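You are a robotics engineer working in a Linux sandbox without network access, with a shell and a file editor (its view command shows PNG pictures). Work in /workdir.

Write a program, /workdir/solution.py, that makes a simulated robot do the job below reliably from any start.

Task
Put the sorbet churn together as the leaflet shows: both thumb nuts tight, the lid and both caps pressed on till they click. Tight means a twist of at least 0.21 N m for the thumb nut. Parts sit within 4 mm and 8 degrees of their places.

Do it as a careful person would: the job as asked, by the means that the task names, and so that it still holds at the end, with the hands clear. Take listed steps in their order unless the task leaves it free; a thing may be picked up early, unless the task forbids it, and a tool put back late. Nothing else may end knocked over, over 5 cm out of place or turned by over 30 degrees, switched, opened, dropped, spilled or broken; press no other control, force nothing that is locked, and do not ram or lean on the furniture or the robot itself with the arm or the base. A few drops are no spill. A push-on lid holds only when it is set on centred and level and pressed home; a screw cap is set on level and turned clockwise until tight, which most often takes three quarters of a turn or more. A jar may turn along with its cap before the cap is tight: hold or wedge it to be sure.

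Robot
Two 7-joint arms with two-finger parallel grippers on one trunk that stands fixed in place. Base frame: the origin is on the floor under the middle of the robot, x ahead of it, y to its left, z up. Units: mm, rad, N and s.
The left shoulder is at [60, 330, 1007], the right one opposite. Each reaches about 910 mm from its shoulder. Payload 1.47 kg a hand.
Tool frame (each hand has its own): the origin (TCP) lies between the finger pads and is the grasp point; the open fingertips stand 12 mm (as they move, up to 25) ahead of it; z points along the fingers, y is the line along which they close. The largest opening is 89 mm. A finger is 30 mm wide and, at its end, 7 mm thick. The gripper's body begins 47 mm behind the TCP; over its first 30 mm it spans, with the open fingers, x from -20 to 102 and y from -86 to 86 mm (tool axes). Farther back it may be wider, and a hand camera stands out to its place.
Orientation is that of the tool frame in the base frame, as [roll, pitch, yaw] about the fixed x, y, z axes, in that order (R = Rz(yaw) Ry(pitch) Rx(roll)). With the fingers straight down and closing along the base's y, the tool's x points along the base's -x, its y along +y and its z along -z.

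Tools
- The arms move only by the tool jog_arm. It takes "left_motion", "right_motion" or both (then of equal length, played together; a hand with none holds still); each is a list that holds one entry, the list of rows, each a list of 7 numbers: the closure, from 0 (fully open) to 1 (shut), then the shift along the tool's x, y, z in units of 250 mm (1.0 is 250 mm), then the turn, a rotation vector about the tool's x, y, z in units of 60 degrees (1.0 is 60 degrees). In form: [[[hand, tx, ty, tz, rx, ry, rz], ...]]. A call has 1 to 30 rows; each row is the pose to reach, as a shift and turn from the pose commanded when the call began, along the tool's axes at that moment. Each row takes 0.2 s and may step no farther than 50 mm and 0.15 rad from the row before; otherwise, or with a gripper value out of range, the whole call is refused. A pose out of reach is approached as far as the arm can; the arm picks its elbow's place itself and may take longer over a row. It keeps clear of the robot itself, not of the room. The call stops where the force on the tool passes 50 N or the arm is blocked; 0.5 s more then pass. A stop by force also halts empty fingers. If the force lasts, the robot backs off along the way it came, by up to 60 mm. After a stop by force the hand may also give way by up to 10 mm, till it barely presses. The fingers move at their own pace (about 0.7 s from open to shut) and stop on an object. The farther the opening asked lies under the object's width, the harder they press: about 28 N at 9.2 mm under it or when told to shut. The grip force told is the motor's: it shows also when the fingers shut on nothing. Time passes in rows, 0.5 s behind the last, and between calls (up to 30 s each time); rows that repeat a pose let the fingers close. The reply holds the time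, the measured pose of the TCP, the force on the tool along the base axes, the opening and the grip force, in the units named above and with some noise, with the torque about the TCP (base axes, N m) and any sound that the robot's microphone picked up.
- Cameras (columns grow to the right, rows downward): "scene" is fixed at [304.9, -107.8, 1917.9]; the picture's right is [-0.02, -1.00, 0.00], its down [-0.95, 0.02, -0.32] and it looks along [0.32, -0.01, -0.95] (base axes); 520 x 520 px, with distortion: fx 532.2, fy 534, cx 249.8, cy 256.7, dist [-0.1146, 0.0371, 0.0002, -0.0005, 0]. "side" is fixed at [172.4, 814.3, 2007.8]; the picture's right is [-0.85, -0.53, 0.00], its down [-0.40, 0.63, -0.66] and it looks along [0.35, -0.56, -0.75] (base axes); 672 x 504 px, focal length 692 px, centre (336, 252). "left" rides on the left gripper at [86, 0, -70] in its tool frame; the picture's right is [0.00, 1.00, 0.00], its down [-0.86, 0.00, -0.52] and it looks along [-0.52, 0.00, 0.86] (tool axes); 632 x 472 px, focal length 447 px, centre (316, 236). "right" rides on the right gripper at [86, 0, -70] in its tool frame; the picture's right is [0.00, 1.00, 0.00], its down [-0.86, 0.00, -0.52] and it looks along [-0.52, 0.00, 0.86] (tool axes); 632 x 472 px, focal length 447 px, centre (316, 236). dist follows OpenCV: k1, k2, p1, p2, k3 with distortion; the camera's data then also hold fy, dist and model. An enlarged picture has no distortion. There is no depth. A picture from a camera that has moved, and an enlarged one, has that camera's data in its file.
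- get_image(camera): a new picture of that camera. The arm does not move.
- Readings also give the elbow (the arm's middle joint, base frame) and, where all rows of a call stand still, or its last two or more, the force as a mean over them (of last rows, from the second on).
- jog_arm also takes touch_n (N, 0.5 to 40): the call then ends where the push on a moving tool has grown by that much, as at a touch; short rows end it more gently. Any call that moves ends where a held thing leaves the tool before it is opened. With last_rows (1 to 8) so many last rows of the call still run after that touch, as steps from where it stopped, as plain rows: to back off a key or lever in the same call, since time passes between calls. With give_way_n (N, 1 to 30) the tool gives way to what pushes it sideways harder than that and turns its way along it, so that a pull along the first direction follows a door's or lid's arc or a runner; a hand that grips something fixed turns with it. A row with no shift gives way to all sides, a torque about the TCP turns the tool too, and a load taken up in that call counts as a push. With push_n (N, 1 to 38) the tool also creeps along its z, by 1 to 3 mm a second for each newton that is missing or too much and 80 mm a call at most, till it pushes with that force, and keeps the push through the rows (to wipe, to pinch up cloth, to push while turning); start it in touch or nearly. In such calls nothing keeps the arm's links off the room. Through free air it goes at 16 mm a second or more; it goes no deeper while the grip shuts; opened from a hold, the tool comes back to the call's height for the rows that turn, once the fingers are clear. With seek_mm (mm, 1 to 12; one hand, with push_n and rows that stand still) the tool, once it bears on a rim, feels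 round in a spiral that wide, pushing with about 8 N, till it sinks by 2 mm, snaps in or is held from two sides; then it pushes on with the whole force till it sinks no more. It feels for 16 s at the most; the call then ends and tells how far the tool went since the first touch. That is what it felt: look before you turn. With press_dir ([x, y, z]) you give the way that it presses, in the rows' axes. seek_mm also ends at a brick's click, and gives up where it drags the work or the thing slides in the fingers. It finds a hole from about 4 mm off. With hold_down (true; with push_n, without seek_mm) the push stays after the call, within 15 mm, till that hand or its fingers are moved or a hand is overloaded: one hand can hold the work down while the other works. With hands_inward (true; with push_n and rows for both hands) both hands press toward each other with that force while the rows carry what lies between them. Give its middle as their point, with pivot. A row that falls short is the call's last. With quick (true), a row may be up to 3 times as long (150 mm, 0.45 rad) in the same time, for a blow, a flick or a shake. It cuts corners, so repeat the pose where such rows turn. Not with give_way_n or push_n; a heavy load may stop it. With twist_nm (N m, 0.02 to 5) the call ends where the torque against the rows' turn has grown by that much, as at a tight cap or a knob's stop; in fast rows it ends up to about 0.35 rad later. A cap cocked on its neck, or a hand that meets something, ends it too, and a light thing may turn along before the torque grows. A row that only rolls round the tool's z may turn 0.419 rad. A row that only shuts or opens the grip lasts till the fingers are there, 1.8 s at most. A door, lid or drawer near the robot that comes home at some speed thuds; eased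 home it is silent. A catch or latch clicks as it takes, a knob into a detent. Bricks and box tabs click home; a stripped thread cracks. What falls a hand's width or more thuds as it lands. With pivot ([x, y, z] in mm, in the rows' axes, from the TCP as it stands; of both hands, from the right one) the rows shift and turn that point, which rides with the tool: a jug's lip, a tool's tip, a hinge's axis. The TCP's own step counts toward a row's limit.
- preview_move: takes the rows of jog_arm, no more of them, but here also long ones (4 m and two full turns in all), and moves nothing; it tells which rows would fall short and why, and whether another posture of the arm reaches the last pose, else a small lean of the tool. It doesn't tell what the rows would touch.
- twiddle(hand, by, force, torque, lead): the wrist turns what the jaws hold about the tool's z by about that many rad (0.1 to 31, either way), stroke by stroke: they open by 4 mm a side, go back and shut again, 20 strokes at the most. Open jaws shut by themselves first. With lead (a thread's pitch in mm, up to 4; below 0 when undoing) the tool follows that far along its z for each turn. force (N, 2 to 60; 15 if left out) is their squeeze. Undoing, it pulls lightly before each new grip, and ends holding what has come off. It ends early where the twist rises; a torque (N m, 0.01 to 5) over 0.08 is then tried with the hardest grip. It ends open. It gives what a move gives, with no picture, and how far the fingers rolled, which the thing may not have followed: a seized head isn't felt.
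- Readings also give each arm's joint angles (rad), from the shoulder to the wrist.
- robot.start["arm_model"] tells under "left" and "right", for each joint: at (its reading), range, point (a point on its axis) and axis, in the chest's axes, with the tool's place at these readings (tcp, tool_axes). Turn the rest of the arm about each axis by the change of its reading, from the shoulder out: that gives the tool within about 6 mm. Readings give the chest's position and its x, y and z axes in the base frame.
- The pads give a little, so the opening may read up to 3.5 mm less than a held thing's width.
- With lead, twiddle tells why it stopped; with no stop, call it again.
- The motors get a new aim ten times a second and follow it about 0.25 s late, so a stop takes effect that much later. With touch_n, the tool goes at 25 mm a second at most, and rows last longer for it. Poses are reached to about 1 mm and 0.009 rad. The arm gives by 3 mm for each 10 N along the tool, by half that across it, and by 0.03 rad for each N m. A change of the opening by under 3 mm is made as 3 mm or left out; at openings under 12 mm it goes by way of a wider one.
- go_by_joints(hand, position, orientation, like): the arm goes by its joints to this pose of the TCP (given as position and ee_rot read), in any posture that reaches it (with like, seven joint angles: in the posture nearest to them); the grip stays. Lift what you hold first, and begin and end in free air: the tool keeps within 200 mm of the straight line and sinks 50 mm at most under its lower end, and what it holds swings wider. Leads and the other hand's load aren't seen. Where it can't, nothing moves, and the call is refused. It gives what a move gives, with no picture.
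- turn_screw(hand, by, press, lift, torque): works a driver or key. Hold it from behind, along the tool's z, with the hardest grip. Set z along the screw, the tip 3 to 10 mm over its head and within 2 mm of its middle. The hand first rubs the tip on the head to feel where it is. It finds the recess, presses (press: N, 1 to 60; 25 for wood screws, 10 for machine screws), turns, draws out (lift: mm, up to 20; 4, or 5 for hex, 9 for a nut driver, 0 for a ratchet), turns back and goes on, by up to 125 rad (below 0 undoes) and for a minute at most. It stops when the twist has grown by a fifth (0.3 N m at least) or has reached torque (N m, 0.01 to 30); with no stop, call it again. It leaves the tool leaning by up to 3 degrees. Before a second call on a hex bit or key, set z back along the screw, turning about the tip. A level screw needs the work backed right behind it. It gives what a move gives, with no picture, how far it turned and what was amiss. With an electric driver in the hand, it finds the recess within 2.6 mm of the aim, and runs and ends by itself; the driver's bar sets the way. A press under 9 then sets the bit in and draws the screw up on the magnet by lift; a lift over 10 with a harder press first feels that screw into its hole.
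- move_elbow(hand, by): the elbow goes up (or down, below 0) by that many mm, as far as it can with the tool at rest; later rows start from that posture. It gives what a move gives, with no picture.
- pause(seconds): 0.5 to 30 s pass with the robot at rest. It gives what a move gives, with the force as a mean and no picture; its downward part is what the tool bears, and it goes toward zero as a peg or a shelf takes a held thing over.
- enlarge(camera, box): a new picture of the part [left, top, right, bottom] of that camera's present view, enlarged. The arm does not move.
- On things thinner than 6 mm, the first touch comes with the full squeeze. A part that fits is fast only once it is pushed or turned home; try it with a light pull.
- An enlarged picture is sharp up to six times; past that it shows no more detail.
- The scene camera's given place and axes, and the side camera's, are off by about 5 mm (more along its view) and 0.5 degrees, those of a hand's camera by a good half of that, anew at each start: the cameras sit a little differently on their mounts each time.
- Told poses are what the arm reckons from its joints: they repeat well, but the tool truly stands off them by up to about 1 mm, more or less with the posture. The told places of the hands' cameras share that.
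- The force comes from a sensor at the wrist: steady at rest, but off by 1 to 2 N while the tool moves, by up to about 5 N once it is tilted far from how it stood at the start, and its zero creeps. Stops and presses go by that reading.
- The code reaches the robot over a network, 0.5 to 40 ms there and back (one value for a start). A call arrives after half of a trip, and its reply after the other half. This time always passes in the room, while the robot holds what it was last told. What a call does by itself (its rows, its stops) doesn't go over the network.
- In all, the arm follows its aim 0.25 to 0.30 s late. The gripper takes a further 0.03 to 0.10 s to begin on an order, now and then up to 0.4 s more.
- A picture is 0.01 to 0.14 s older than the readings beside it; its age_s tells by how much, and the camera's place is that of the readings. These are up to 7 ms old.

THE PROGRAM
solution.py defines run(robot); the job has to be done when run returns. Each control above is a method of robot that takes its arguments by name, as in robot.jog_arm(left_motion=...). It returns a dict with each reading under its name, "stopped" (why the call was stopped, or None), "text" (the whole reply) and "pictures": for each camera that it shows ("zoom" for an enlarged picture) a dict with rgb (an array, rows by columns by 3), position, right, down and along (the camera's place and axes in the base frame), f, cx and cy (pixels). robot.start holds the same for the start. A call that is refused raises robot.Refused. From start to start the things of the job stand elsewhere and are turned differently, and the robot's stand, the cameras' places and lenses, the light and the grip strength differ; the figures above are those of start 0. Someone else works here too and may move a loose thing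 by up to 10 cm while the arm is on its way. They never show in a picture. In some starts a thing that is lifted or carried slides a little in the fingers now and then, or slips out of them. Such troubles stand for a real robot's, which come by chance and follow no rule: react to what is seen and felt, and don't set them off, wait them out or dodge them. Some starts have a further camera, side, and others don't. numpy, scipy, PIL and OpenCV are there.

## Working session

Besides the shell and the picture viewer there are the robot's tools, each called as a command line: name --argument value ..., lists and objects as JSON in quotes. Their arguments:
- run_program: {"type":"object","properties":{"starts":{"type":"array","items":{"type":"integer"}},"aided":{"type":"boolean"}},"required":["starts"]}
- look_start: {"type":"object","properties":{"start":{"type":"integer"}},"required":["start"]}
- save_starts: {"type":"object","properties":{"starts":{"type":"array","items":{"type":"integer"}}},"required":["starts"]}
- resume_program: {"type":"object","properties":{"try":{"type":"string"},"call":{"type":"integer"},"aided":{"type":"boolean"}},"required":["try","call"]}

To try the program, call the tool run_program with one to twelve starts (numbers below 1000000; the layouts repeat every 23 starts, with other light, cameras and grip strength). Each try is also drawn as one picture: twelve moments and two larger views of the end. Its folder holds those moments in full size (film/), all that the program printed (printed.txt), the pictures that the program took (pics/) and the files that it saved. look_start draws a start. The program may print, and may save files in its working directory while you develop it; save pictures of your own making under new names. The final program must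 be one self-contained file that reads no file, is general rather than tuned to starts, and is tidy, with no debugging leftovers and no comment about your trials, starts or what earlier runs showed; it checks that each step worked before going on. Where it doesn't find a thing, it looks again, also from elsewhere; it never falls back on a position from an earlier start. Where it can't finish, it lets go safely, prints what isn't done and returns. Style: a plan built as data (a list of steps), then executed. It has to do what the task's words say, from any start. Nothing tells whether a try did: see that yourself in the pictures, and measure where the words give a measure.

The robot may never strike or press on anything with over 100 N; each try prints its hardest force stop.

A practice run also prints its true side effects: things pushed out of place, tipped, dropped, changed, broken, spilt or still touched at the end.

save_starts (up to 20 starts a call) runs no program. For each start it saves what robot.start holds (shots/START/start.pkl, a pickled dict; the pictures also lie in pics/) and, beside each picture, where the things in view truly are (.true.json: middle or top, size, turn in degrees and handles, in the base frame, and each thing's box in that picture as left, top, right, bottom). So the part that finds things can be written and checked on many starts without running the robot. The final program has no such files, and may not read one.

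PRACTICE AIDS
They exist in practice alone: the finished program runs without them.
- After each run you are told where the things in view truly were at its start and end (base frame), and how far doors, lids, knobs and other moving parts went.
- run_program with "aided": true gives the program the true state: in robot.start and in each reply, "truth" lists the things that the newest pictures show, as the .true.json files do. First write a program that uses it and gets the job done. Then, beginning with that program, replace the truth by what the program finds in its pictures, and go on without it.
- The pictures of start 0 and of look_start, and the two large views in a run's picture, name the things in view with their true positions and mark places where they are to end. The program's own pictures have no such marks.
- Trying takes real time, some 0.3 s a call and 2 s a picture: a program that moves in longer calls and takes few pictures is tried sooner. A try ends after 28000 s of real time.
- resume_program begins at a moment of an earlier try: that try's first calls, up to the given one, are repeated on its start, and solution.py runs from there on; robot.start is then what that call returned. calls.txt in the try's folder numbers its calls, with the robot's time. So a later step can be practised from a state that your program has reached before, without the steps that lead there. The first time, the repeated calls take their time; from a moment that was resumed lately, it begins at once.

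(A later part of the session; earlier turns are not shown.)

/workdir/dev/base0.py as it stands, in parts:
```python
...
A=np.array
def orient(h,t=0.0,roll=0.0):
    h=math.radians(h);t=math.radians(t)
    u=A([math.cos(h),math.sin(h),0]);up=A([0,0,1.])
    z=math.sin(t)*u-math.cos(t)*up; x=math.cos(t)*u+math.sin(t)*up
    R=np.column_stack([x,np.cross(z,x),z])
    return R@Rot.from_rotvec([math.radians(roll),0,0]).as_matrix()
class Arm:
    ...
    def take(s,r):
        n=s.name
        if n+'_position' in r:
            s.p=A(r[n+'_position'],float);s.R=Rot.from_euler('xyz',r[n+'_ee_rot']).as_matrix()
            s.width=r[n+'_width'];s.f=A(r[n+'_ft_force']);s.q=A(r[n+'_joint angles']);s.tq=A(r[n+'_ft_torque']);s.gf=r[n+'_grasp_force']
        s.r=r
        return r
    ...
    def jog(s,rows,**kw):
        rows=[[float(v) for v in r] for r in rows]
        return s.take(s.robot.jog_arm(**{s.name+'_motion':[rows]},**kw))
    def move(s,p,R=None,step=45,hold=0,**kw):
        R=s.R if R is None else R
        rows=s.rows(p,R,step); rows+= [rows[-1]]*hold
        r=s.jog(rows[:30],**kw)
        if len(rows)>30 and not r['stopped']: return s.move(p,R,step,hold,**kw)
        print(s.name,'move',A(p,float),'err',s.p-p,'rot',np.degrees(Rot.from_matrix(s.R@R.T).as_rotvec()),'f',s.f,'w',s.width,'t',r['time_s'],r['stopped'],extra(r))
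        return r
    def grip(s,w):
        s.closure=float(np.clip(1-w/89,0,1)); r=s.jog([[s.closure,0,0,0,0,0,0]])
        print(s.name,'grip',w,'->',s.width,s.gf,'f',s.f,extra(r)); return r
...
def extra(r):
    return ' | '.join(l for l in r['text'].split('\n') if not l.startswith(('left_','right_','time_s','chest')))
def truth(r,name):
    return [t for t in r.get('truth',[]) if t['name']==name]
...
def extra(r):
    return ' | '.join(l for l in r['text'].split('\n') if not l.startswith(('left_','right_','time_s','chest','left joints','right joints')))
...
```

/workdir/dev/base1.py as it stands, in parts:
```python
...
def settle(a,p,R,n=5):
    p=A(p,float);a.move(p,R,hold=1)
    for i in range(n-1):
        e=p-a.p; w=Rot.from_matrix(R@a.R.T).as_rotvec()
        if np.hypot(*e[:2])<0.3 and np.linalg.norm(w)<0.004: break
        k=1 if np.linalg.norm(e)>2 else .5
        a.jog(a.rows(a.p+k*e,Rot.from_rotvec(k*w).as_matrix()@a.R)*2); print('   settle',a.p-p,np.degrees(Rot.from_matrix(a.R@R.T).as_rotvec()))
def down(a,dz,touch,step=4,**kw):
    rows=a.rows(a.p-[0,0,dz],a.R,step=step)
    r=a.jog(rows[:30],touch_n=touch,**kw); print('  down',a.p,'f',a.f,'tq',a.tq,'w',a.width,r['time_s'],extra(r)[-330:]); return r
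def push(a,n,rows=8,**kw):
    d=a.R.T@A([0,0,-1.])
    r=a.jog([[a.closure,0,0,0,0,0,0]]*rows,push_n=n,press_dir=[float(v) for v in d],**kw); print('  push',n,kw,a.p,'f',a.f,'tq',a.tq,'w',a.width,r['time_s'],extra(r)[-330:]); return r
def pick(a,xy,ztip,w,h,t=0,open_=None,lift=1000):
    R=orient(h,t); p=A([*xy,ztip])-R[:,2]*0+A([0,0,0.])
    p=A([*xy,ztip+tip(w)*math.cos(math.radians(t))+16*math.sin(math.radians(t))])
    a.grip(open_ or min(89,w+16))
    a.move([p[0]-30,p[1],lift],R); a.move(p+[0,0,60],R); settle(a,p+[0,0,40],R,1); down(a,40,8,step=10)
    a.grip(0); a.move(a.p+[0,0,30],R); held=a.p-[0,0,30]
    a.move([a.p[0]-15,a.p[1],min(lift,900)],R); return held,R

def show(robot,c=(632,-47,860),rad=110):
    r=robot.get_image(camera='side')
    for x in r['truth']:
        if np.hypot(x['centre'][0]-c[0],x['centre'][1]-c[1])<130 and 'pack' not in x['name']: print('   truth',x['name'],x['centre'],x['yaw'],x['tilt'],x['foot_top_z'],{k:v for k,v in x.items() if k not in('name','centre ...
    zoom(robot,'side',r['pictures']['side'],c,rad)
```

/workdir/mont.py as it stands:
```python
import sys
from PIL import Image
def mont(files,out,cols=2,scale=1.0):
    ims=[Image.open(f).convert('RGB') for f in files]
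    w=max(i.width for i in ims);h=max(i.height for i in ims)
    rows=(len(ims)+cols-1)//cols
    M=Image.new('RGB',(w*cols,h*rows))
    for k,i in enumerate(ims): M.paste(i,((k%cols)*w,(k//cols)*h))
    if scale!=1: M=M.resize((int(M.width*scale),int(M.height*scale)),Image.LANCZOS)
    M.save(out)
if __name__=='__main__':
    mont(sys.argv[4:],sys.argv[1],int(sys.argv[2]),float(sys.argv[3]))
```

resume_program --try "009_start14" --call 203 --aided true

```text
start 14: the program ran to its end; ended at 504 s after 66 calls; force stops 0; side effects: churn nut1 is still touched; churn pack0 does not stay where it was left; churn pack1 does not stay where it was left; picture: runs/011_start14/film.png
truly, at the start (base frame, mm): churn tub middle [632.0, -47.0, 818.0], turned -91.0 degrees; steel canister middle [738.0, -402.0, 794.0], turned -99.0 degrees; freezer pack middle [651.0, -225.0, 790.0], turned -9.0 degrees; freezer pack middle [643.0, -274.0, 790.0], turned -9.0 degrees; freezer pack middle [635.0, -324.0, 790.0], turned -9.0 degrees; freezer pack middle [626.0, -373.0, 790.0], turned -9.0 degrees; churn paddle middle [759.0, -278.0, 821.0], turned -99.0 degrees; cross bar middle [784.0, 303.0, 750.0], turned -70.0 degrees; crank middle [625.0, 231.0, 772.0], turned -70.0 degrees; wooden grip middle [673.0, 291.0, 762.0], turned 137.0 degrees; canister lid middle [666.0, 367.0, 755.0], turned -70.0 degrees; thumb nut middle [583.0, 318.0, 751.0], turned -39.0 degrees; thumb nut middle [716.0, 229.0, 751.0], turned 13.0 degrees; red hub cap middle [764.0, 181.0, 751.0], turned -70.0 degrees; green grip cap middle [702.0, 173.0, 751.0], turned -70.0 degrees; baking tray middle [704.0, 285.0, 746.0], turned -70.0 degrees
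truly, at the end (base frame, mm): churn tub middle [572.0, -38.0, 833.0], turned -141.0 degrees; steel canister middle [573.0, -42.0, 819.0], turned -148.0 degrees; freezer pack middle [569.0, -95.0, 829.0], turned 175.0 degrees; freezer pack middle [627.0, -47.0, 821.0], turned -96.0 degrees; freezer pack middle [579.0, 11.0, 801.0], turned 175.0 degrees; freezer pack middle [518.0, -38.0, 810.0], turned -96.0 degrees; churn paddle middle [571.0, -34.0, 849.0], turned -141.0 degrees; cross bar middle [568.0, -23.0, 890.0], turned -141.0 degrees; crank middle [625.0, 231.0, 772.0], turned -70.0 degrees; wooden grip middle [673.0, 291.0, 762.0], turned 137.0 degrees; canister lid middle [569.0, -28.0, 872.0], turned -139.0 degrees; thumb nut middle [583.0, 318.0, 751.0], turned -39.0 degrees; thumb nut middle [634.0, 36.0, 894.0], turned -69.0 degrees; red hub cap middle [764.0, 181.0, 751.0], turned -70.0 degrees; green grip cap middle [702.0, 173.0, 751.0], turned -70.0 degrees; baking tray middle [704.0, 285.0, 746.0], turned -70.0 degrees
0.5] [633.9  41.6 914. ] 
back 18.6 [-0.04  0.   -0.12] [-0.9  0.8  0.8] [633.9  41.6 914. ] 
back 19.5 [-0.14 -0.04 -0.07] [ 0.2  0.2 -0.4] [633.9  41.6 914. ] 
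back 20.6 [ 0.09  0.   -0.12] [-1.6  0.8  1.2] [633.8  41.7 914. ] 
back 21.5 [ 0.04 -0.08 -0.1 ] [-3.2  0.9  0.4] [633.8  41.7 914. ] 
back 22.7 [-0.01  0.01 -0.12] [-2.6 -0.1 -0.2] [633.9  41.7 914. ] 
back 23.6 [ 0.05  0.04 -0.11] [-2.8  0.   0.2] [633.9  41.6 914. ] 
[('churn tub', [632.0, -46.0, 818.0], -92.0), ('thumb nut', [583.0, 318.0, 751.0], -39.0), ('thumb nut', [634.0, 42.0, 891.0], 1.0)]
left grip 40 -> 40.0 0.1 f [ 0.3  0.4 -0.1] 
left grip 0 -> 26.0 25.2 f [ 0.9  0.4 -0.1] 
turn 21.3 [-0.14  0.15  0.17] [ 2.1 -0.1  0.1] [633.8  41.6 914. ] 
turn 18.2 [0.03 0.01 0.22] [ 0.4  0.3 -0.1] [633.9  41.7 914. ] 
turn 15.4 [ 0.08 -0.05  0.21] [-0.3  0.   0. ] [633.9  41.7 914. ] 
turn 12.5 [-0.21  0.09  0.27] [-0.5  0.5  0.3] [633.9  41.7 914. ] 
turn 9.6 [ 0.03 -0.01  0.33] [-0.7  0.7  0.2] [633.9  41.7 914. ] 
turn 6.5 [ 0.11 -0.02  0.29] [ 0.3 -1.   0.3] [634.2  41.7 914. ] 
turn 3.5 [ 0.24 -0.11  0.29] [-1.3  0.8  1.9] [634.4  41.7 914. ] 
turn 0.5 [ 0.02 -0.02  0.37] [ 3.7 -1.5 -0.3] [635.3  41.2 914. ] 
turn -2.7 [-0.01 -0.15  0.33] [ 4.  -3.9 -0.2] [635.4  39.8 914.3] 
turn -5.7 [-0.13  0.    0.34] [ 3.5 -4.1  0.1] [635.   39.  914.5] 
turn -8.8 [-0.22  0.02  0.32] [ 2.8 -4.1  1. ] [634.7  37.9 915. ] 
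turn -11.5 [-0.26 -0.01  0.36] [ 2.5 -5.1 -0.2] [634.9  37.4 915.1] 
turn -14.8 [-0.3   0.02  0.37] [ 2.4 -5.3  0. ] [634.2  37.4 915.4] 
turn -17.7 [-0.41 -0.04  0.36] [ 2.2 -5.   0.9] [633.9  37.4 915.5] 
turn -20.8 [-0.3   0.05  0.36] [ 1.8 -5.   1.4] [634.1  37.4 915.4] 
turn -23.7 [-0.33  0.12  0.31] [ 1.3 -5.4  1.4] [633.6  36.8 915.5] 
turn -26.7 [-0.32 -0.03  0.33] [ 1.5 -5.6  0.7] [633.4  36.9 915.6] 
turn -29.9 [-0.3   0.04  0.32] [ 0.5 -5.4  1.1] [633.2  37.  916. ] 
turn -32.9 [-0.39  0.04  0.33] [ 0.9 -5.3  1. ] [632.8  37.1 916.2] 
turn -35.9 [-0.3   0.08  0.3 ] [ 0.4 -5.7  1.4] [633.6  36.8 916.1] 
turn -39.0 [-0.34  0.11  0.28] [ 0.4 -4.9  1.6] [632.9  36.7 916.3] 
turn -42.1 [-0.32  0.08  0.29] [ 0.1 -4.9  1.3] [632.9  37.5 916.2] 
turn -44.8 [-0.38  0.1   0.27] [-0.5 -5.   1.5] [632.9  37.2 916.3] 
turn -48.0 [-0.25  0.    0.26] [ 0.3 -4.4  1.8] [633.3  37.2 916.3] 
turn -51.1 [-0.23  0.14  0.23] [-0.4 -4.4  2.2] [633.1  37.6 915.8] 
[('churn tub', [572.0, -38.0, 833.0], -141.0), ('thumb nut', [583.0, 318.0, 751.0], -39.0), ('thumb nut', [634.0, 36.0, 894.0], -69.0)]
```

```bash
cd /workdir; cut -c1-300 runs/011_start14/printed.txt | grep -v settle; tail -2 runs/011_start14/calls.txt
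```

```text
[634.   40.9 912.6] 157.7925767790287
left move [634.   40.9 912.6] err [0.2 0.  0. ] rot [-0.04 -0.12 -0.22] f [-0.1 -0.3  0.2] w 40.0 t 372.0 None 
left move [634.2  40.9 913.8] err [-0.3 -0.5 -0.2] rot [-0.38  0.29  0.12] f [ 0.  -0.1 -0.1] w 40.0 t 376.1 None 
  twiddle {'by': 31, 'force': 8, 'lead': 1.25, 'torque': 0.07} [634.1  41.9 911.5] f [ 0.1  0.1 -0.3] tq [-0.01  0.02  0.01] w 42.3 -1.236 439.0 fingers rolled: 15.202 | strokes: 7 | stopped: the twist at the wrist rose to the torque asked for
   truth thumb nut [583.0, 318.0, 751.0] -39.0 0 [744.0, 759.0]
   truth thumb nut [634.0, 42.0, 891.0] 12.0 0 [884.0, 899.0]
left move [634.1  41.9 913.8] err [-0.1  0.7  0. ] rot [0.07 0.06 0.22] f [-0.2  0.  -0.3] w 39.6 t 443.6 None 
left grip 0 -> 26.9 25.2 f [-0.2  0.4  0.3] 
[ 0.02 -0.02  0.  ]
turn 37.8 [-0.02 -0.07 -0.02] [-0.7  0.3 -0.3] [634.   41.6 914. ] 
turn 36.1 [-0.01 -0.03  0.04] [-0.1 -0.2 -0.1] [633.9  41.5 914. ] 
turn 34.0 [-0.1   0.    0.06] [-0.7  0.9 -0.2] [634.   41.6 914. ] 
turn 32.1 [ 0.   -0.06  0.08] [-1.   0.3  0.5] [633.9  41.6 914. ] 
turn 30.1 [-0.03 -0.03  0.06] [-0.4  0.3 -0.1] [633.9  41.6 914. ] 
turn 28.1 [-0.07  0.03  0.13] [-0.9  0.4  0.6] [634.   41.6 914. ] 
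turn 26.3 [-0.15  0.02  0.13] [-0.3  0.4  0.1] [634.   41.6 914. ] 
turn 24.1 [-0.06 -0.11  0.16] [-0.8  0.8  0.1] [634.   41.6 914. ] 
turn 22.3 [ 0.05 -0.07  0.13] [ 0.2  0.1 -0.2] [634.   41.6 914. ] 
turn 20.3 [-0.13  0.05  0.16] [ 1.5 -0.1 -0.1] [634.   41.6 914. ] 
turn 18.3 [0.06 0.14 0.16] [ 0.2  0.  -0.5] [634.   41.6 914. ] 
turn 16.4 [-0.25  0.06  0.25] [ 0.4  0.5 -0.4] [634.   41.6 914. ] 
[('churn tub', [632.0, -46.0, 818.0], -92.0), ('thumb nut', [583.0, 318.0, 751.0], -39.0), ('thumb nut', [635.0, 42.0, 891.0], -6.0)]
left grip 40 -> 40.0 0.1 f [-0.1  0.8 -0.4] 
left grip 0 -> 26.0 24.6 f [ 0.6 -0.2 -0.3] 
back 16.7 [ 0.09 -0.03 -0.18] [ 1.4 -0.1 -0.5] [633.9  41.6 914. ] 
back 17.5 [ 0.01  0.14 -0.08] [ 1.7 -0.5 -0.5] [633.9  41.6 914. ] 
back 18.6 [-0.04  0.   -0.12] [-0.9  0.8  0.8] [633.9  41.6 914. ] 
back 19.5 [-0.14 -0.04 -0.07] [ 0.2  0.2 -0.4] [633.9  41.6 914. ] 
back 20.6 [ 0.09  0.   -0.12] [-1.6  0.8  1.2] [633.8  41.7 914. ] 
back 21.5 [ 0.04 -0.08 -0.1 ] [-3.2  0.9  0.4] [633.8  41.7 914. ] 
back 22.7 [-0.01  0.01 -0.12] [-2.6 -0.1 -0.2] [633.9  41.7 914. ] 
back 23.6 [ 0.05  0.04 -0.11] [-2.8  0.   0.2] [633.9  41.6 914. ] 
[('churn tub', [632.0, -46.0, 818.0], -92.0), ('thumb nut', [583.0, 318.0, 751.0], -39.0), ('thumb nut', [634.0, 42.0, 891.0], 1.0)]
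left grip 40 -> 40.0 0.1 f [ 0.3  0.4 -0.1] 
left grip 0 -> 26.0 25.2 f [ 0.9  0.4 -0.1] 
turn 21.3 [-0.14  0.15  0.17] [ 2.1 -0.1  0.1] [633.8  41.6 914. ] 
turn 18.2 [0.03 0.01 0.22] [ 0.4  0.3 -0.1] [633.9  41.7 914. ] 
turn 15.4 [ 0.08 -0.05  0.21] [-0.3  0.   0. ] [633.9  41.7 914. ] 
turn 12.5 [-0.21  0.09  0.27] [-0.5  0.5  0.3] [633.9  41.7 914. ] 
turn 9.6 [ 0.03 -0.01  0.33] [-0.7  0.7  0.2] [633.9  41.7 914. ] 
turn 6.5 [ 0.11 -0.02  0.29] [ 0.3 -1.   0.3] [634.2  41.7 914. ] 
turn 3.5 [ 0.24 -0.11  0.29] [-1.3  0.8  1.9] [634.4  41.7 914. ] 
turn 0.5 [ 0.02 -0.02  0.37] [ 3.7 -1.5 -0.3] [635.3  41.2 914. ] 
turn -2.7 [-0.01 -0.15  0.33] [ 4.  -3.9 -0.2] [635.4  39.8 914.3] 
turn -5.7 [-0.13  0.    0.34] [ 3.5 -4.1  0.1] [635.   39.  914.5] 
turn -8.8 [-0.22  0.02  0.32] [ 2.8 -4.1  1. ] [634.7  37.9 915. ] 
turn -11.5 [-0.26 -0.01  0.36] [ 2.5 -5.1 -0.2] [634.9  37.4 915.1] 
turn -14.8 [-0.3   0.02  0.37] [ 2.4 -5.3  0. ] [634.2  37.4 915.4] 
turn -17.7 [-0.41 -0.04  0.36] [ 2.2 -5.   0.9] [633.9  37.4 915.5] 
turn -20.8 [-0.3   0.05  0.36] [ 1.8 -5.   1.4] [634.1  37.4 915.4] 
turn -23.7 [-0.33  0.12  0.31] [ 1.3 -5.4  1.4] [633.6  36.8 915.5] 
turn -26.7 [-0.32 -0.03  0.33] [ 1.5 -5.6  0.7] [633.4  36.9 915.6] 
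turn -29.9 [-0.3   0.04  0.32] [ 0.5 -5.4  1.1] [633.2  37.  916. ] 
turn -32.9 [-0.39  0.04  0.33] [ 0.9 -5.3  1. ] [632.8  37.1 916.2] 
turn -35.9 [-0.3   0.08  0.3 ] [ 0.4 -5.7  1.4] [633.6  36.8 916.1] 
turn -39.0 [-0.34  0.11  0.28] [ 0.4 -4.9  1.6] [632.9  36.7 916.3] 
turn -42.1 [-0.32  0.08  0.29] [ 0.1 -4.9  1.3] [632.9  37.5 916.2] 
turn -44.8 [-0.38  0.1   0.27] [-0.5 -5.   1.5] [632.9  37.2 916.3] 
turn -48.0 [-0.25  0.    0.26] [ 0.3 -4.4  1.8] [633.3  37.2 916.3] 
turn -51.1 [-0.23  0.14  0.23] [-0.4 -4.4  2.2] [633.1  37.6 915.8] 
[('churn tub', [572.0, -38.0, 833.0], -141.0), ('thumb nut', [583.0, 318.0, 751.0], -39.0), ('thumb nut', [634.0, 36.0, 894.0], -69.0)]
268 504.0 s jog_arm
269 504.0 s get_image
```

```bash
cd /workdir/dev
cat > e8.py <<'E'
def put(a,xy,R,dz,entry,seat,name):
    settle(a,[*xy,740+entry+4+dz],R)
    a.robot.get_image(camera='left')
    down(a,entry-seat+8,4,step=2);print('SEAT',name,a.p[2]-dz-740)
    push(a,6,rows=4);print('SEAT',a.p[2]-dz-740)
    if a.p[2]-dz-740>seat+5: push(a,10,seek_mm=3);print('SEAT',a.p[2]-dz-740)
def press(a,dz):
    for n in (10,15,20,25,30,35):
        r=push(a,n,rows=5);print('SEAT',a.p[2]-dz-740)
        if 'heard' in r['text']: break
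def run(robot):
    a=Arm(robot,'left')
    held,R=pick(a,(616.6,254),744+2,26,-70,0,lift=900);dz=held[2]-744
    a.move([640,200,980],R);R=orient(-93);a.move([632.3,-44,980],R)
    put(a,(632.3,-44),R,dz,171,146.5,'crank')
    a.grip(40);a.move([a.p[0],a.p[1],990],R);a.move([500,300,1000],orient(0));show(robot)
    held,R=pick(a,(764,181),744+2,26,-10,15,lift=900);dz=held[2]-744
    a.move([640,200,1000],R);R=orient(-10,15);a.move([632.3,-44,1000],R)
    put(a,(632.3,-44),R,dz,171,162,'red');press(a,dz)
    a.grip(40);a.move([a.p[0],a.p[1],1000],R);a.move([500,300,1000],orient(0));show(robot)
    c=truth(robot.get_image(camera='side'),'crank')[0];y=math.radians(c['yaw']);xy=A([632.3,-44])+52*A([math.cos(y),math.sin(y)]);print(c,xy)
    held,R=pick(a,(673,291),744+16,22,-35,25,lift=900);dz=held[2]-744
    a.move([640,200,1030],R);a.move([*xy,1030],R)
    put(a,xy,R,dz,202.5,156,'grip')
    a.grip(40);a.move([a.p[0],a.p[1],1030],R);a.move([500,300,1030],orient(0));show(robot)
    c=truth(robot.get_image(camera='side'),'wooden grip')[0];xy=A(c['centre'][:2])
    held,R=pick(a,(702,173),744+2,21,-35,25,lift=900);dz=held[2]-744
    a.move([640,200,1030],R);a.move([*xy,1030],R)
    put(a,xy,R,dz,202.5,193,'green');press(a,dz)
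    a.grip(40);a.move([a.p[0],a.p[1],1030],R);a.move([500,300,1030],orient(0));show(robot)
    a.move([500,300,1031],orient(0))
E
cat base0.py base1.py e8.py > ../solution.py
```

```text
(no output)
```

resume_program --try "009_start14" --call 214 --aided true

```text
start 14: the program ran to its end; ended at 614 s after 104 calls; force stops 0; side effects: none; picture: runs/012_start14/film.png
truly, at the start (base frame, mm): churn tub middle [632.0, -47.0, 818.0], turned -91.0 degrees; steel canister middle [738.0, -402.0, 794.0], turned -99.0 degrees; freezer pack middle [651.0, -225.0, 790.0], turned -9.0 degrees; freezer pack middle [643.0, -274.0, 790.0], turned -9.0 degrees; freezer pack middle [635.0, -324.0, 790.0], turned -9.0 degrees; freezer pack middle [626.0, -373.0, 790.0], turned -9.0 degrees; churn paddle middle [759.0, -278.0, 821.0], turned -99.0 degrees; cross bar middle [784.0, 303.0, 750.0], turned -70.0 degrees; crank middle [625.0, 231.0, 772.0], turned -70.0 degrees; wooden grip middle [673.0, 291.0, 762.0], turned 137.0 degrees; canister lid middle [666.0, 367.0, 755.0], turned -70.0 degrees; thumb nut middle [583.0, 318.0, 751.0], turned -39.0 degrees; thumb nut middle [716.0, 229.0, 751.0], turned 13.0 degrees; red hub cap middle [764.0, 181.0, 751.0], turned -70.0 degrees; green grip cap middle [702.0, 173.0, 751.0], turned -70.0 degrees; baking tray middle [704.0, 285.0, 746.0], turned -70.0 degrees
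truly, at the end (base frame, mm): churn tub middle [632.0, -44.0, 818.0], turned -93.0 degrees; steel canister middle [633.0, -44.0, 804.0], turned -101.0 degrees; freezer pack middle [669.0, -84.0, 800.0], turned -139.0 degrees; freezer pack middle [673.0, -8.0, 800.0], turned -48.0 degrees; freezer pack middle [596.0, -3.0, 800.0], turned -139.0 degrees; freezer pack middle [591.0, -80.0, 800.0], turned -49.0 degrees; cross bar middle [633.0, -43.0, 878.0], turned -93.0 degrees; crank middle [633.0, -68.0, 913.0], turned -91.0 degrees; wooden grip middle [632.0, -97.0, 912.0], turned 137.0 degrees; canister lid middle [633.0, -44.0, 859.0], turned -91.0 degrees; thumb nut middle [586.0, 319.0, 751.0], turned -39.0 degrees; thumb nut middle [637.0, 44.0, 891.0], turned -10.0 degrees; red hub cap middle [633.0, -43.0, 910.0], turned -72.0 degrees; green grip cap middle [632.0, -97.0, 939.0], turned -69.0 degrees; baking tray middle [706.0, 285.0, 746.0], turned -70.0 degrees
5.37] err [-0.6   0.4  -0.67] rot [-0.05 -0.01  0.26] f [ 0.5  0.5 -0.5] w 36.8 t 587.4 None 
left move [702.   173.   815.37] err [ 0.2  -0.3   0.23] rot [ 0.01 -0.13 -0.26] f [ 0.3  0.2 -0.1] w 36.8 t 588.4 None 
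  down [702.1 173.2 775.1] f [ 0.   0.3 -0.8] tq [-0.07 -0.03  0.  ] w 36.8 590.5 
left grip 0 -> 20.7 24.8 f [ 0.2  0.1 -0.7] 
left move [701.9 173.1 805. ] err [0.4 0.3 1. ] rot [-0.03 -0.1   0.29] f [ 0.2 -0.3 -0.2] w 20.7 t 592.7 None 
left move [687.3 173.4 900. ] err [-0.3 -1.1 -0.5] rot [ 0.04  0.2  -0.1 ] f [ 0.2 -0.3 -0.5] w 20.7 t 594.0 None 
left move [ 640.  200. 1030.] err [0.4 0.7 0.4] rot [-0.02  0.11 -0.1 ] f [ 0.2  0.3 -0.3] w 20.7 t 595.5 None 
left move [ 632.  -97. 1030.] err [ 0.1 -0.3 -1. ] rot [ 0.16 -0.09 -0.09] f [-0.1 -0.1 -0.4] w 20.7 t 597.6 None 
left move [632.  -97.  978.5] err [0.1 0.3 0.3] rot [-0.12 -0.03 -0.05] f [ 0.6  0.2 -0.1] w 20.7 t 598.8 None 
   settle [0.1 0.1 0.6] [-0.19 -0.12 -0.16]
   settle [0.  0.1 0.5] [-0.19 -0.13  0.35]
   settle [ 0.2  0.  -0.5] [ 0.35 -0.01 -0.04]
   settle [-0.9 -0.2  0.5] [-0.12 -0.03 -0.05]
  down [631.7 -97.1 963.7] f [-0.5  0.7  2.6] tq [-0.03 -0.03  0.02] w 20.7 604.9 
SEAT green 191.70000000000005
  push 6 {} [631.8 -97.2 963.5] f [-0.3  1.1  5.5] tq [ 0.   -0.01  0.02] w 20.7 606.3 
SEAT 191.5
  push 10 {} [633.1 -97.2 962.4] f [-1.3  2.   9.1] tq [0.15 0.03 0.05] w 20.7 607.8 heard: snap
SEAT 190.39999999999998
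left grip 40 -> 39.6 0.0 f [-0.1 -0.1  0. ] 
left move [ 632.9  -96.9 1030. ] err [-1.  -0.1 -9.2] rot [-0.09  0.29 -0.  ] f [-0.2  0.2 -0.4] w 39.6 t 610.1 None 
left move [ 500.  300. 1030.] err [-0.7 -0.2  0.4] rot [-0.32 -0.    0.17] f [ 0.  -0.3 -0.1] w 39.6 t 612.7 None 
   truth churn tub [632.0, -44.0, 818.0] -93.0 0 [740.0, 896.0] {}
   truth steel canister [633.0, -44.0, 804.0] -101.0 0 [754.0, 854.0] {}
   truth churn paddle [633.0, -43.0, 835.0] -91.0 0 [758.0, 911.0] {}
   truth cross bar [633.0, -43.0, 878.0] -93.0 0 [872.0, 884.0] {}
   truth crank [633.0, -68.0, 913.0] -91.0 2 [884.0, 942.0] {}
   truth wooden grip [632.0, -97.0, 912.0] 137.0 2 [894.0, 931.0] {}
   truth canister lid [633.0, -44.0, 859.0] -91.0 0 [848.0, 870.0] {}
   truth thumb nut [637.0, 44.0, 891.0] -10.0 0 [884.0, 899.0] {}
   truth red hub cap [633.0, -43.0, 910.0] -72.0 0 [902.0, 917.0] {}
   truth green grip cap [632.0, -97.0, 939.0] -69.0 2 [931.0, 947.0] {}
left move [ 500.  300. 1031.] err [ 1.2 -0.5  0.3] rot [ 0.32  0.11 -0.29] f [0.4 0.  0.2] w 39.6 t 613.5 None
```

```bash
cd /workdir; cut -c1-200 runs/012_start14/printed.txt | grep -v "settle\|left move\|truth steel\|truth canister\|truth cross"; tail -2 runs/012_start14/calls.txt;  python3 mont.py /tmp/a.png 4 0.75 $(ls runs/012_start14/pics/*left.png | tail -4) $(ls runs/012_start14/pics/*zoom.png | tail -4)
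```

```text
left grip 42 -> 41.2 0.0 f [ 0.1  0.1 -0.1] 
  down [616.8 253.7 775.2] f [-1.2  0.2  2. ] tq [-0.05  0.07  0.01] w 41.6 464.8 stopped in row 4 (left hand): the force on the tool changed by as much as was asked; the commanded pose now lies on th
left grip 0 -> 26.0 25.2 f [-1.1 -0.2  3.8] 
  down [632.3 -44.1 933.7] f [0.2 0.3 0.4] tq [-0.02  0.06  0.  ] w 26.0 478.6 stopped in row 10 (left hand): the force on the tool changed by as much as was asked; the commanded pose now lies on the 
SEAT crank 162.4000000000001
  push 6 {} [631.8 -44.  923.8] f [-0.2  0.2 -0.1] tq [-0.03 -0.02  0.  ] w 26.0 479.9 
SEAT 152.5
  push 10 {'seek_mm': 3} [632.9 -41.3 918. ] f [-2.5 -5.9  8.3] tq [-0.16  0.14  0.03] w 26.0 497.6 the left tool went since the first touch: [0.6, 3.1, -0.1]
SEAT 146.70000000000005
left grip 40 -> 39.6 0.1 f [ 0.1  0.  -0.2] 
   truth churn tub [632.0, -44.0, 818.0] -93.0 0 [740.0, 896.0] {}
   truth churn paddle [633.0, -42.0, 835.0] -92.0 0 [758.0, 911.0] {}
   truth crank [632.0, -67.0, 913.0] -92.0 2 [884.0, 942.0] {}
   truth thumb nut [637.0, 44.0, 891.0] -10.0 0 [884.0, 899.0] {}
left grip 42 -> 42.8 0.1 f [ 0.2  0.  -0.3] 
  down [764.1 180.9 775. ] f [0.  0.4 0. ] tq [-0.07  0.   -0.01] w 42.8 510.8 
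left grip 0 -> 25.5 25.3 f [0.1 0.3 0. ] 
  down [633.2 -44.2 942.6] f [0.5 0.1 0.4] tq [-0.04  0.03 -0.01] w 25.5 525.1 stopped in row 5 (left hand): the force on the tool changed by as much as was asked; the commanded pose now lies on the r
SEAT red 171.89999999999998
  push 6 {} [633.2 -44.5 942.4] f [-0.5  1.   6.7] tq [-0.03  0.04 -0.01] w 25.5 526.5 
SEAT 171.69999999999993
  push 10 {'seek_mm': 3} [631.4 -41.8 933.9] f [-0.8  0.1  1.2] tq [0.09 0.   0.02] w 25.5 533.9 the left tool went since the first touch: [-1.7, 2.8, -8.5] | heard: snap | stopped in row 8 (left hand
SEAT 163.19999999999993
  push 10 {} [632.  -42.6 933.8] f [-3.6  1.6 10.3] tq [0.2  0.05 0.03] w 25.5 535.5 
SEAT 163.0999999999999
  push 15 {} [632.  -42.8 933.7] f [-6.1  3.1 15. ] tq [0.23 0.02 0.04] w 25.5 537.0 
SEAT 163.0
  push 20 {} [632.  -42.9 933.7] f [-8.4  4.6 19.5] tq [0.26 0.05 0.04] w 25.5 538.6 
SEAT 163.0
  push 25 {} [632.2 -43.3 933.6] f [-9.8  6.3 24.8] tq [0.27 0.08 0.04] w 25.5 540.1 
SEAT 162.89999999999998
  push 30 {} [633.5 -43.9 928.6] f [-6.2  4.7 25.2] tq [0.05 0.11 0.04] w 25.5 541.6 
SEAT 157.89999999999998
  push 35 {} [634.5 -44.1 922.8] f [-7.1  6.1 32. ] tq [ 0.06  0.31 -0.02] w 25.5 543.2 
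SEAT 152.0999999999999
left grip 40 -> 39.6 0.0 f [ 0.3 -0.1  0. ] 
   truth churn tub [632.0, -44.0, 818.0] -93.0 0 [740.0, 896.0] {}
   truth churn paddle [634.0, -44.0, 835.0] -91.0 0 [758.0, 911.0] {}
   truth crank [634.0, -69.0, 913.0] -91.0 2 [884.0, 942.0] {}
   truth thumb nut [637.0, 44.0, 891.0] -10.0 0 [884.0, 899.0] {}
   truth red hub cap [634.0, -44.0, 910.0] -72.0 0 [902.0, 917.0] {}
{'name': 'crank', 'centre': [634.0, -69.0, 913.0], 'size': [75.0, 26.0, 56.0], 'yaw': -91.0, 'tilt': 2, 'foot_top_z': [884.0, 942.0]} [631.39 -95.99]
left grip 38 -> 36.8 0.0 f [ 0.3 -0.2  0. ] 
  down [672.8 291.  789.8] f [0.2 0.1 0.2] tq [0.   0.05 0.  ] w 36.8 556.1 
left grip 0 -> 21.6 24.8 f [0.2 0.1 0.2] 
  down [631.3 -95.9 940.4] f [0.  0.2 1.1] tq [0.03 0.03 0.01] w 21.6 575.7 stopped in row 28 (left hand): the force on the tool changed by as much as was asked; the commanded pose now lies on the row
SEAT grip 155.19999999999993
  push 6 {} [631.7 -96.2 940.2] f [-1.4  1.1  5.6] tq [0.11 0.08 0.02] w 21.6 577.0 
SEAT 155.0
left grip 40 -> 39.6 0.0 f [0.2 0.4 0. ] 
   truth churn tub [632.0, -44.0, 818.0] -93.0 0 [740.0, 896.0] {}
   truth churn paddle [634.0, -44.0, 835.0] -91.0 0 [758.0, 911.0] {}
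   truth crank [633.0, -69.0, 913.0] -92.0 2 [884.0, 942.0] {}
   truth wooden grip [632.0, -97.0, 912.0] 136.0 2 [894.0, 931.0] {}
   truth thumb nut [637.0, 44.0, 891.0] -10.0 0 [884.0, 899.0] {}
   truth red hub cap [634.0, -44.0, 910.0] -72.0 0 [902.0, 917.0] {}
left grip 37 -> 36.8 0.0 f [ 0.   0.1 -0.5] 
  down [702.1 173.2 775.1] f [ 0.   0.3 -0.8] tq [-0.07 -0.03  0.  ] w 36.8 590.5 
left grip 0 -> 20.7 24.8 f [ 0.2  0.1 -0.7] 
  down [631.7 -97.1 963.7] f [-0.5  0.7  2.6] tq [-0.03 -0.03  0.02] w 20.7 604.9 
SEAT green 191.70000000000005
  push 6 {} [631.8 -97.2 963.5] f [-0.3  1.1  5.5] tq [ 0.   -0.01  0.02] w 20.7 606.3 
SEAT 191.5
  push 10 {} [633.1 -97.2 962.4] f [-1.3  2.   9.1] tq [0.15 0.03 0.05] w 20.7 607.8 heard: snap
SEAT 190.39999999999998
left grip 40 -> 39.6 0.0 f [-0.1 -0.1  0. ] 
   truth churn tub [632.0, -44.0, 818.0] -93.0 0 [740.0, 896.0] {}
   truth churn paddle [633.0, -43.0, 835.0] -91.0 0 [758.0, 911.0] {}
   truth crank [633.0, -68.0, 913.0] -91.0 2 [884.0, 942.0] {}
   truth wooden grip [632.0, -97.0, 912.0] 137.0 2 [894.0, 931.0] {}
   truth thumb nut [637.0, 44.0, 891.0] -10.0 0 [884.0, 899.0] {}
   truth red hub cap [633.0, -43.0, 910.0] -72.0 0 [902.0, 917.0] {}
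   truth green grip cap [632.0, -97.0, 939.0] -69.0 2 [931.0, 947.0] {}
317 612.7 s enlarge
318 613.5 s jog_arm
```

View /tmp/a.png

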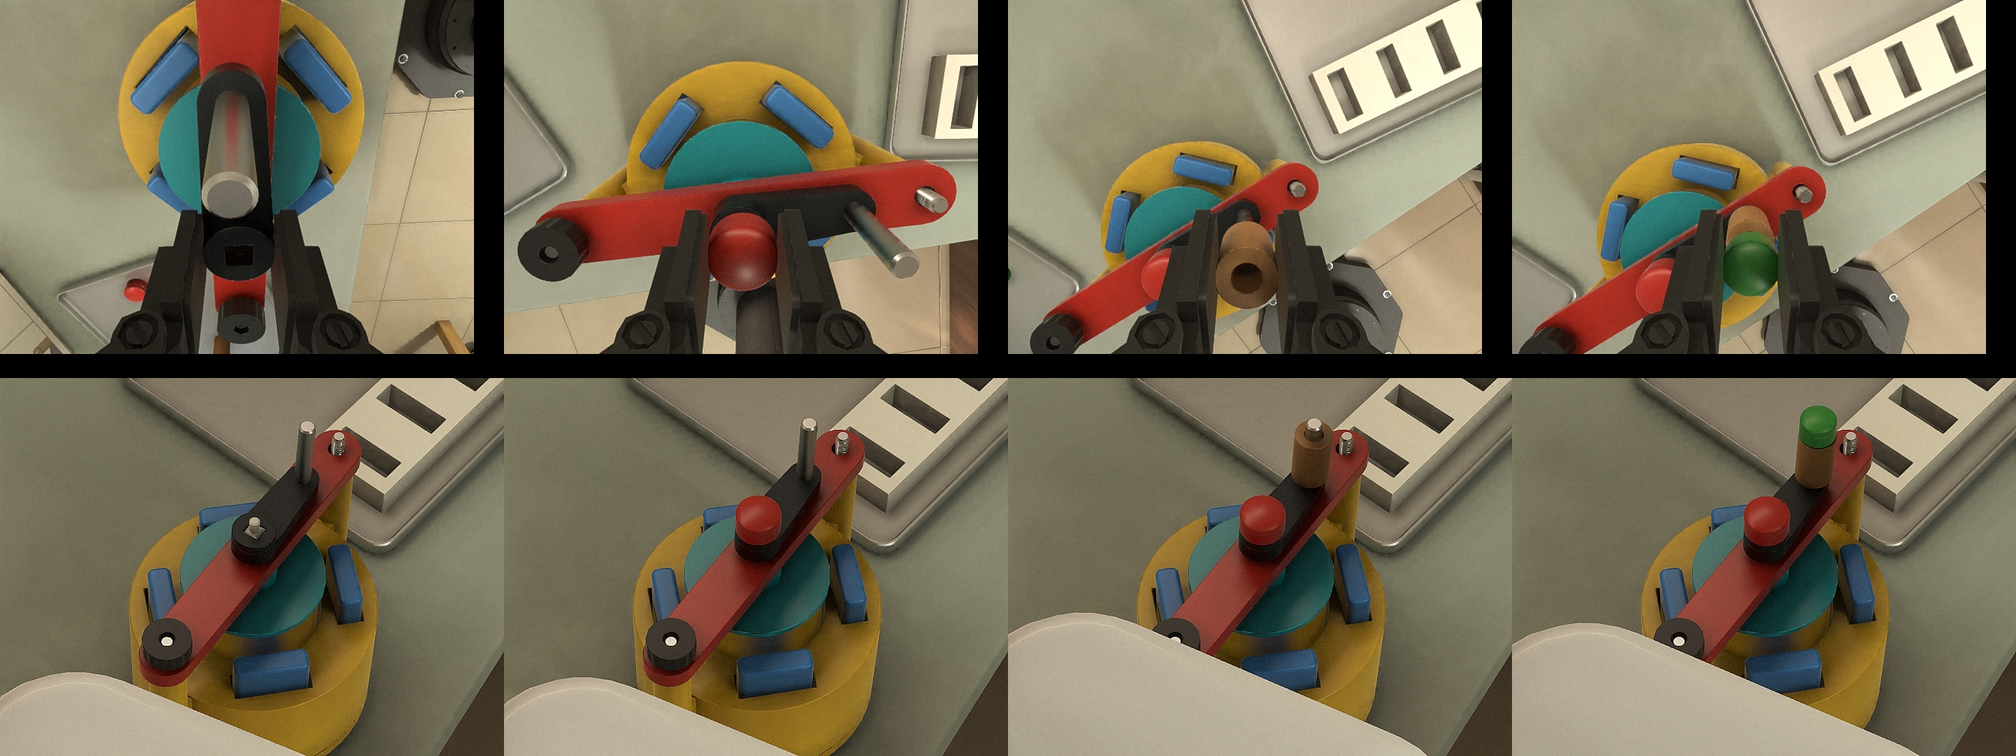

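```bash
cd /workdir/dev
cat > e9.py <<'E'
def twid(a,**kw):
    r=a.take(a.robot.twiddle(hand=a.name,**kw)); print('  twiddle',kw,a.p,'f',a.f,'tq',a.tq,'w',a.width,a.q[6],r['time_s'],extra(r)); return r
def yaw(a): return math.degrees(math.atan2(a.R[1,0],a.R[0,0]))
def unwind(a,h):
    for k in range(2):
        if abs(a.q[6])>1.8: a.move(a.p,Rot.from_rotvec([0,0,-np.sign(a.q[6])*1.2]).as_matrix()@a.R)
    settle(a,[a.p[0],a.p[1],884+5+24.8],orient(h))
def state(robot):
    r=robot.get_image(camera='left');print([(t['name'],t['centre'],t['yaw']) for t in r['truth'] if 'nut' in t['name'] or 'tub' in t['name']])
def run(robot):
    a=Arm(robot,'left');a.closure=1-40/89;b=Arm(robot,'right')
    unwind(a,0)
    R=orient(-91,-20);P=A([630.5,-134,874+5])-R[:,2]*24.5
    b.grip(46);b.move([550,-280,1020],R);b.move(P-R[:,2]*50,R);settle(b,P-R[:,2]*25,R);b.move(P,R,step=10,touch_n=6);b.grip(0)
    print(b.q,b.r['right_elbow'],b.r['left_elbow'])
    robot.get_image(camera='side');robot.get_image(camera='scene')
    for i in range(3):
        r=twid(a,by=31,force=15,lead=1.25,torque=0.32);state(robot);print(b.take(r) and (b.f,b.tq))
        if 'stopped' in extra(r): break
    unwind(a,40)
    a.grip(0);print(a.tq)
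    for k in range(25):
        a.jog([[1,0,0,0,0,0,3/60]]*4);print('turn',round(yaw(a),1),a.tq,a.f,a.p,extra(a.r))
        if abs(a.tq[2])>1: break
    state(robot)
E
cat base0.py base1.py e9.py > ../solution.py
```

```text
(no output)
```

resume_program --try "009_start14" --call 203 --aided true

```text
start 14: the program ran to its end; ended at 515 s after 54 calls; force stops 0; side effects: churn bridge is still touched; churn nut1 is still touched; picture: runs/013_start14/film.png
truly, at the start (base frame, mm): churn tub middle [632.0, -47.0, 818.0], turned -91.0 degrees; steel canister middle [738.0, -402.0, 794.0], turned -99.0 degrees; freezer pack middle [651.0, -225.0, 790.0], turned -9.0 degrees; freezer pack middle [643.0, -274.0, 790.0], turned -9.0 degrees; freezer pack middle [635.0, -324.0, 790.0], turned -9.0 degrees; freezer pack middle [626.0, -373.0, 790.0], turned -9.0 degrees; churn paddle middle [759.0, -278.0, 821.0], turned -99.0 degrees; cross bar middle [784.0, 303.0, 750.0], turned -70.0 degrees; crank middle [625.0, 231.0, 772.0], turned -70.0 degrees; wooden grip middle [673.0, 291.0, 762.0], turned 137.0 degrees; canister lid middle [666.0, 367.0, 755.0], turned -70.0 degrees; thumb nut middle [583.0, 318.0, 751.0], turned -39.0 degrees; thumb nut middle [716.0, 229.0, 751.0], turned 13.0 degrees; red hub cap middle [764.0, 181.0, 751.0], turned -70.0 degrees; green grip cap middle [702.0, 173.0, 751.0], turned -70.0 degrees; baking tray middle [704.0, 285.0, 746.0], turned -70.0 degrees
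truly, at the end (base frame, mm): churn tub middle [632.0, -46.0, 818.0], turned -91.0 degrees; steel canister middle [633.0, -46.0, 804.0], turned -99.0 degrees; freezer pack middle [670.0, -85.0, 800.0], turned -138.0 degrees; freezer pack middle [672.0, -9.0, 800.0], turned -47.0 degrees; freezer pack middle [595.0, -6.0, 800.0], turned -138.0 degrees; freezer pack middle [591.0, -83.0, 800.0], turned -47.0 degrees; churn paddle middle [632.0, -46.0, 835.0], turned -91.0 degrees; cross bar middle [633.0, -46.0, 878.0], turned -92.0 degrees; crank middle [625.0, 231.0, 772.0], turned -70.0 degrees; wooden grip middle [673.0, 291.0, 762.0], turned 137.0 degrees; canister lid middle [633.0, -46.0, 859.0], turned -90.0 degrees; thumb nut middle [583.0, 318.0, 751.0], turned -39.0 degrees; thumb nut middle [634.0, 42.0, 891.0], turned -96.0 degrees; red hub cap middle [764.0, 181.0, 751.0], turned -70.0 degrees; green grip cap middle [702.0, 173.0, 751.0], turned -70.0 degrees; baking tray middle [699.0, -334.0, 753.0], turned -99.0 degrees
.11  0.04  0.02] w 39.1 0.047 474.2 fingers rolled: 0.017 | strokes: 2 | stopped: the twist at the wrist rose to the torque asked for
[('churn tub', [632.0, -46.0, 818.0], -91.0), ('thumb nut', [583.0, 318.0, 751.0], -39.0), ('thumb nut', [634.0, 42.0, 891.0], -49.0)]
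(array([-0.2,  0.7, -0.1]), array([-0.03,  0.01,  0.04]))
left move [633.7  42.3 913.8] err [-0.5  0.  -0.2] rot [0.02 0.02 0.16] f [-0.2  0.   0. ] w 39.1 t 476.8 None 
   settle [ 0.4  0.3 -0.3] [0.02 0.02 0.16]
   settle [ 0.4  0.2 -0.2] [0.02 0.02 0.16]
   settle [-0.5 -0.2 -0.2] [ 0.03  0.02 -0.41]
   settle [-0.2 -0.1  0.1] [-0.02 -0.02  0.16]
left grip 0 -> 28.1 25.3 f [0.3 0.  0.2] 
[-0.03  0.    0.01]
turn 37.1 [-0.1   0.03  0.13] [1.4 0.7 0.1] [633.9  42.2 914.1] 
turn 34.2 [ 0.   -0.02  0.11] [-1.4  0.   0.2] [633.5  41.9 914.1] 
turn 31.3 [0.06 0.13 0.1 ] [ 1.8 -0.7  0.1] [634.1  42.1 914.1] 
turn 28.1 [0.03 0.01 0.09] [ 1.2 -0.2 -0.2] [634.4  42.4 914.1] 
turn 25.2 [-0.13 -0.03  0.12] [-0.2  0.7  0.2] [633.7  42.3 914.2] 
turn 22.3 [-0.02  0.    0.02] [ 0.7 -0.5  0. ] [633.6  42.2 914.2] 
turn 19.2 [-0.02  0.08  0.01] [0.1 0.2 0.2] [633.6  42.2 914.2] 
turn 16.2 [0.   0.04 0.13] [ 1.3 -0.3 -0.3] [633.9  42.3 914.2] 
turn 13.2 [-0.07 -0.06  0.14] [ 0.3  0.2 -0.5] [633.9  42.3 914.2] 
turn 10.4 [-0.08 -0.03  0.14] [ 0.1  0.1 -0.2] [633.9  42.2 914.2] 
turn 7.3 [-0.08 -0.04  0.17] [-0.2  0.   0. ] [633.9  42.2 914.2] 
turn 4.4 [-0.08 -0.03  0.15] [0.1 0.2 0.1] [633.9  42.2 914.2] 
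turn 1.4 [-0.02 -0.02  0.14] [0.1 0.3 0.1] [634.   42.2 914.2] 
turn -1.6 [ 0.03 -0.06  0.14] [ 0.1 -0.5  0. ] [634.   42.2 914.2] 
turn -4.6 [-0.05 -0.02  0.17] [-0.1 -0.2 -0.1] [634.   42.1 914.2] 
turn -7.8 [-0.06 -0.04  0.17] [-0.1  0.1 -0.3] [634.   42.1 914.1] 
turn -10.6 [-0.04  0.04  0.17] [ 0.5  0.2 -0.2] [634.   42.1 914.1] 
turn -13.6 [ 0.03 -0.03  0.19] [-0.2 -0.5  0.3] [634.   42.  914.1] 
turn -16.6 [-0.05 -0.01  0.15] [0.3 0.  0.3] [634.   42.  914.1] 
turn -19.6 [ 0.03 -0.09  0.19] [-0.2 -0.1 -0.2] [634.1  41.9 914.1] 
turn -22.5 [-0.07  0.    0.19] [ 0.4 -0.2  0.2] [634.1  41.9 914.1] 
turn -25.6 [-0.05 -0.07  0.19] [-0.4  0.2  0. ] [634.1  41.9 914.1] 
turn -28.5 [-0.05  0.01  0.27] [ 0.7 -0.1 -0.3] [634.1  41.8 914.1] 
turn -31.7 [-0.03 -0.03  0.21] [-0.1 -0.4 -0.1] [633.8  42.  914.1] 
turn -34.4 [ 0.03 -0.02  0.19] [ 0.1 -0.9 -0.4] [633.9  41.9 914.1] 
[('churn tub', [632.0, -46.0, 818.0], -91.0), ('thumb nut', [583.0, 318.0, 751.0], -39.0), ('thumb nut', [634.0, 42.0, 891.0], -96.0)]
```

```bash
cd /workdir; cut -c1-260 runs/013_start14/printed.txt | grep -v "settle" | head -24;  python3 mont.py /tmp/a.png 2 1 $(ls runs/013_start14/pics/*side.png | tail -1) $(ls runs/013_start14/pics/*scene.png | tail -1)
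```

```text
left move [634.   40.9 912.6] err [0.2 0.  0. ] rot [-0.04 -0.12 -0.22] f [-0.1 -0.3  0.2] w 40.0 t 372.0 None 
left move [634.2  40.9 913.8] err [-0.3 -0.5 -0.2] rot [-0.38  0.29  0.12] f [ 0.  -0.1 -0.1] w 40.0 t 376.1 None 
right grip 46 -> 46.0 0.0 f [-0.1  0.3  0.1] 
right move [ 550. -280. 1020.] err [ 0.4  0.4 -0.2] rot [ 0.12  0.24 -0.12] f [ 0.1  0.1 -0.2] w 46.0 t 383.9 None 
right move [ 630.06 -159.48  949.01] err [ 1.14 -0.62  1.39] rot [-0.18 -0.19  0.12] f [ 0.7 -0.6  0.7] w 46.0 t 385.3 None 
right move [ 630.2  -150.93  925.51] err [-1.7   0.13 -1.61] rot [ 0.11 -0.09  0.1 ] f [-0.1  0.2  0. ] w 46.0 t 386.2 None 
right move [ 630.35 -142.38  902.02] err [-0.15 -0.02 -0.22] rot [-0.    0.09 -0.18] f [0.2 0.3 0.1] w 46.0 t 391.6 None 
right grip 0 -> 29.7 25.1 f [-0.5 -0.2  0.2] 
[-0.    0.45  0.25  1.69  0.28  0.95  1.64] [233.9, -316.8, 1248.1] [257.1, 234.0, 1209.0]
  twiddle {'by': 31, 'force': 15, 'lead': 1.25, 'torque': 0.32} [633.6  42.2 911.1] f [-0.2  0.1  0.3] tq [-0.02 -0.03  0.03] w 42.1 -2.815 454.6 fingers rolled: 16.057 | strokes: 7
[('churn tub', [632.0, -46.0, 818.0], -91.0), ('thumb nut', [583.0, 318.0, 751.0], -39.0), ('thumb nut', [634.0, 42.0, 891.0], -43.0)]
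(array([-0.3,  0.2,  0. ]), array([-0.04,  0.01,  0.04]))
  twiddle {'by': 31, 'force': 15, 'lead': 1.25, 'torque': 0.32} [633.7  42.3 911.2] f [0.3 0.7 0.2] tq [-0.11  0.04  0.02] w 39.1 0.047 474.2 fingers rolled: 0.017 | strokes: 2 | stopped: the twist at the wrist rose to the torque asked for
[('churn tub', [632.0, -46.0, 818.0], -91.0), ('thumb nut', [583.0, 318.0, 751.0], -39.0), ('thumb nut', [634.0, 42.0, 891.0], -49.0)]
(array([-0.2,  0.7, -0.1]), array([-0.03,  0.01,  0.04]))
left move [633.7  42.3 913.8] err [-0.5  0.  -0.2] rot [0.02 0.02 0.16] f [-0.2  0.   0. ] w 39.1 t 476.8 None 
left grip 0 -> 28.1 25.3 f [0.3 0.  0.2] 
[-0.03  0.    0.01]
turn 37.1 [-0.1   0.03  0.13] [1.4 0.7 0.1] [633.9  42.2 914.1] 
turn 34.2 [ 0.   -0.02  0.11] [-1.4  0.   0.2] [633.5  41.9 914.1] 
turn 31.3 [0.06 0.13 0.1 ] [ 1.8 -0.7  0.1] [634.1  42.1 914.1] 
turn 28.1 [0.03 0.01 0.09] [ 1.2 -0.2 -0.2] [634.4  42.4 914.1] 
turn 25.2 [-0.13 -0.03  0.12] [-0.2  0.7  0.2] [633.7  42.3 914.2] 
turn 22.3 [-0.02  0.    0.02] [ 0.7 -0.5  0. ] [633.6  42.2 914.2] 
```

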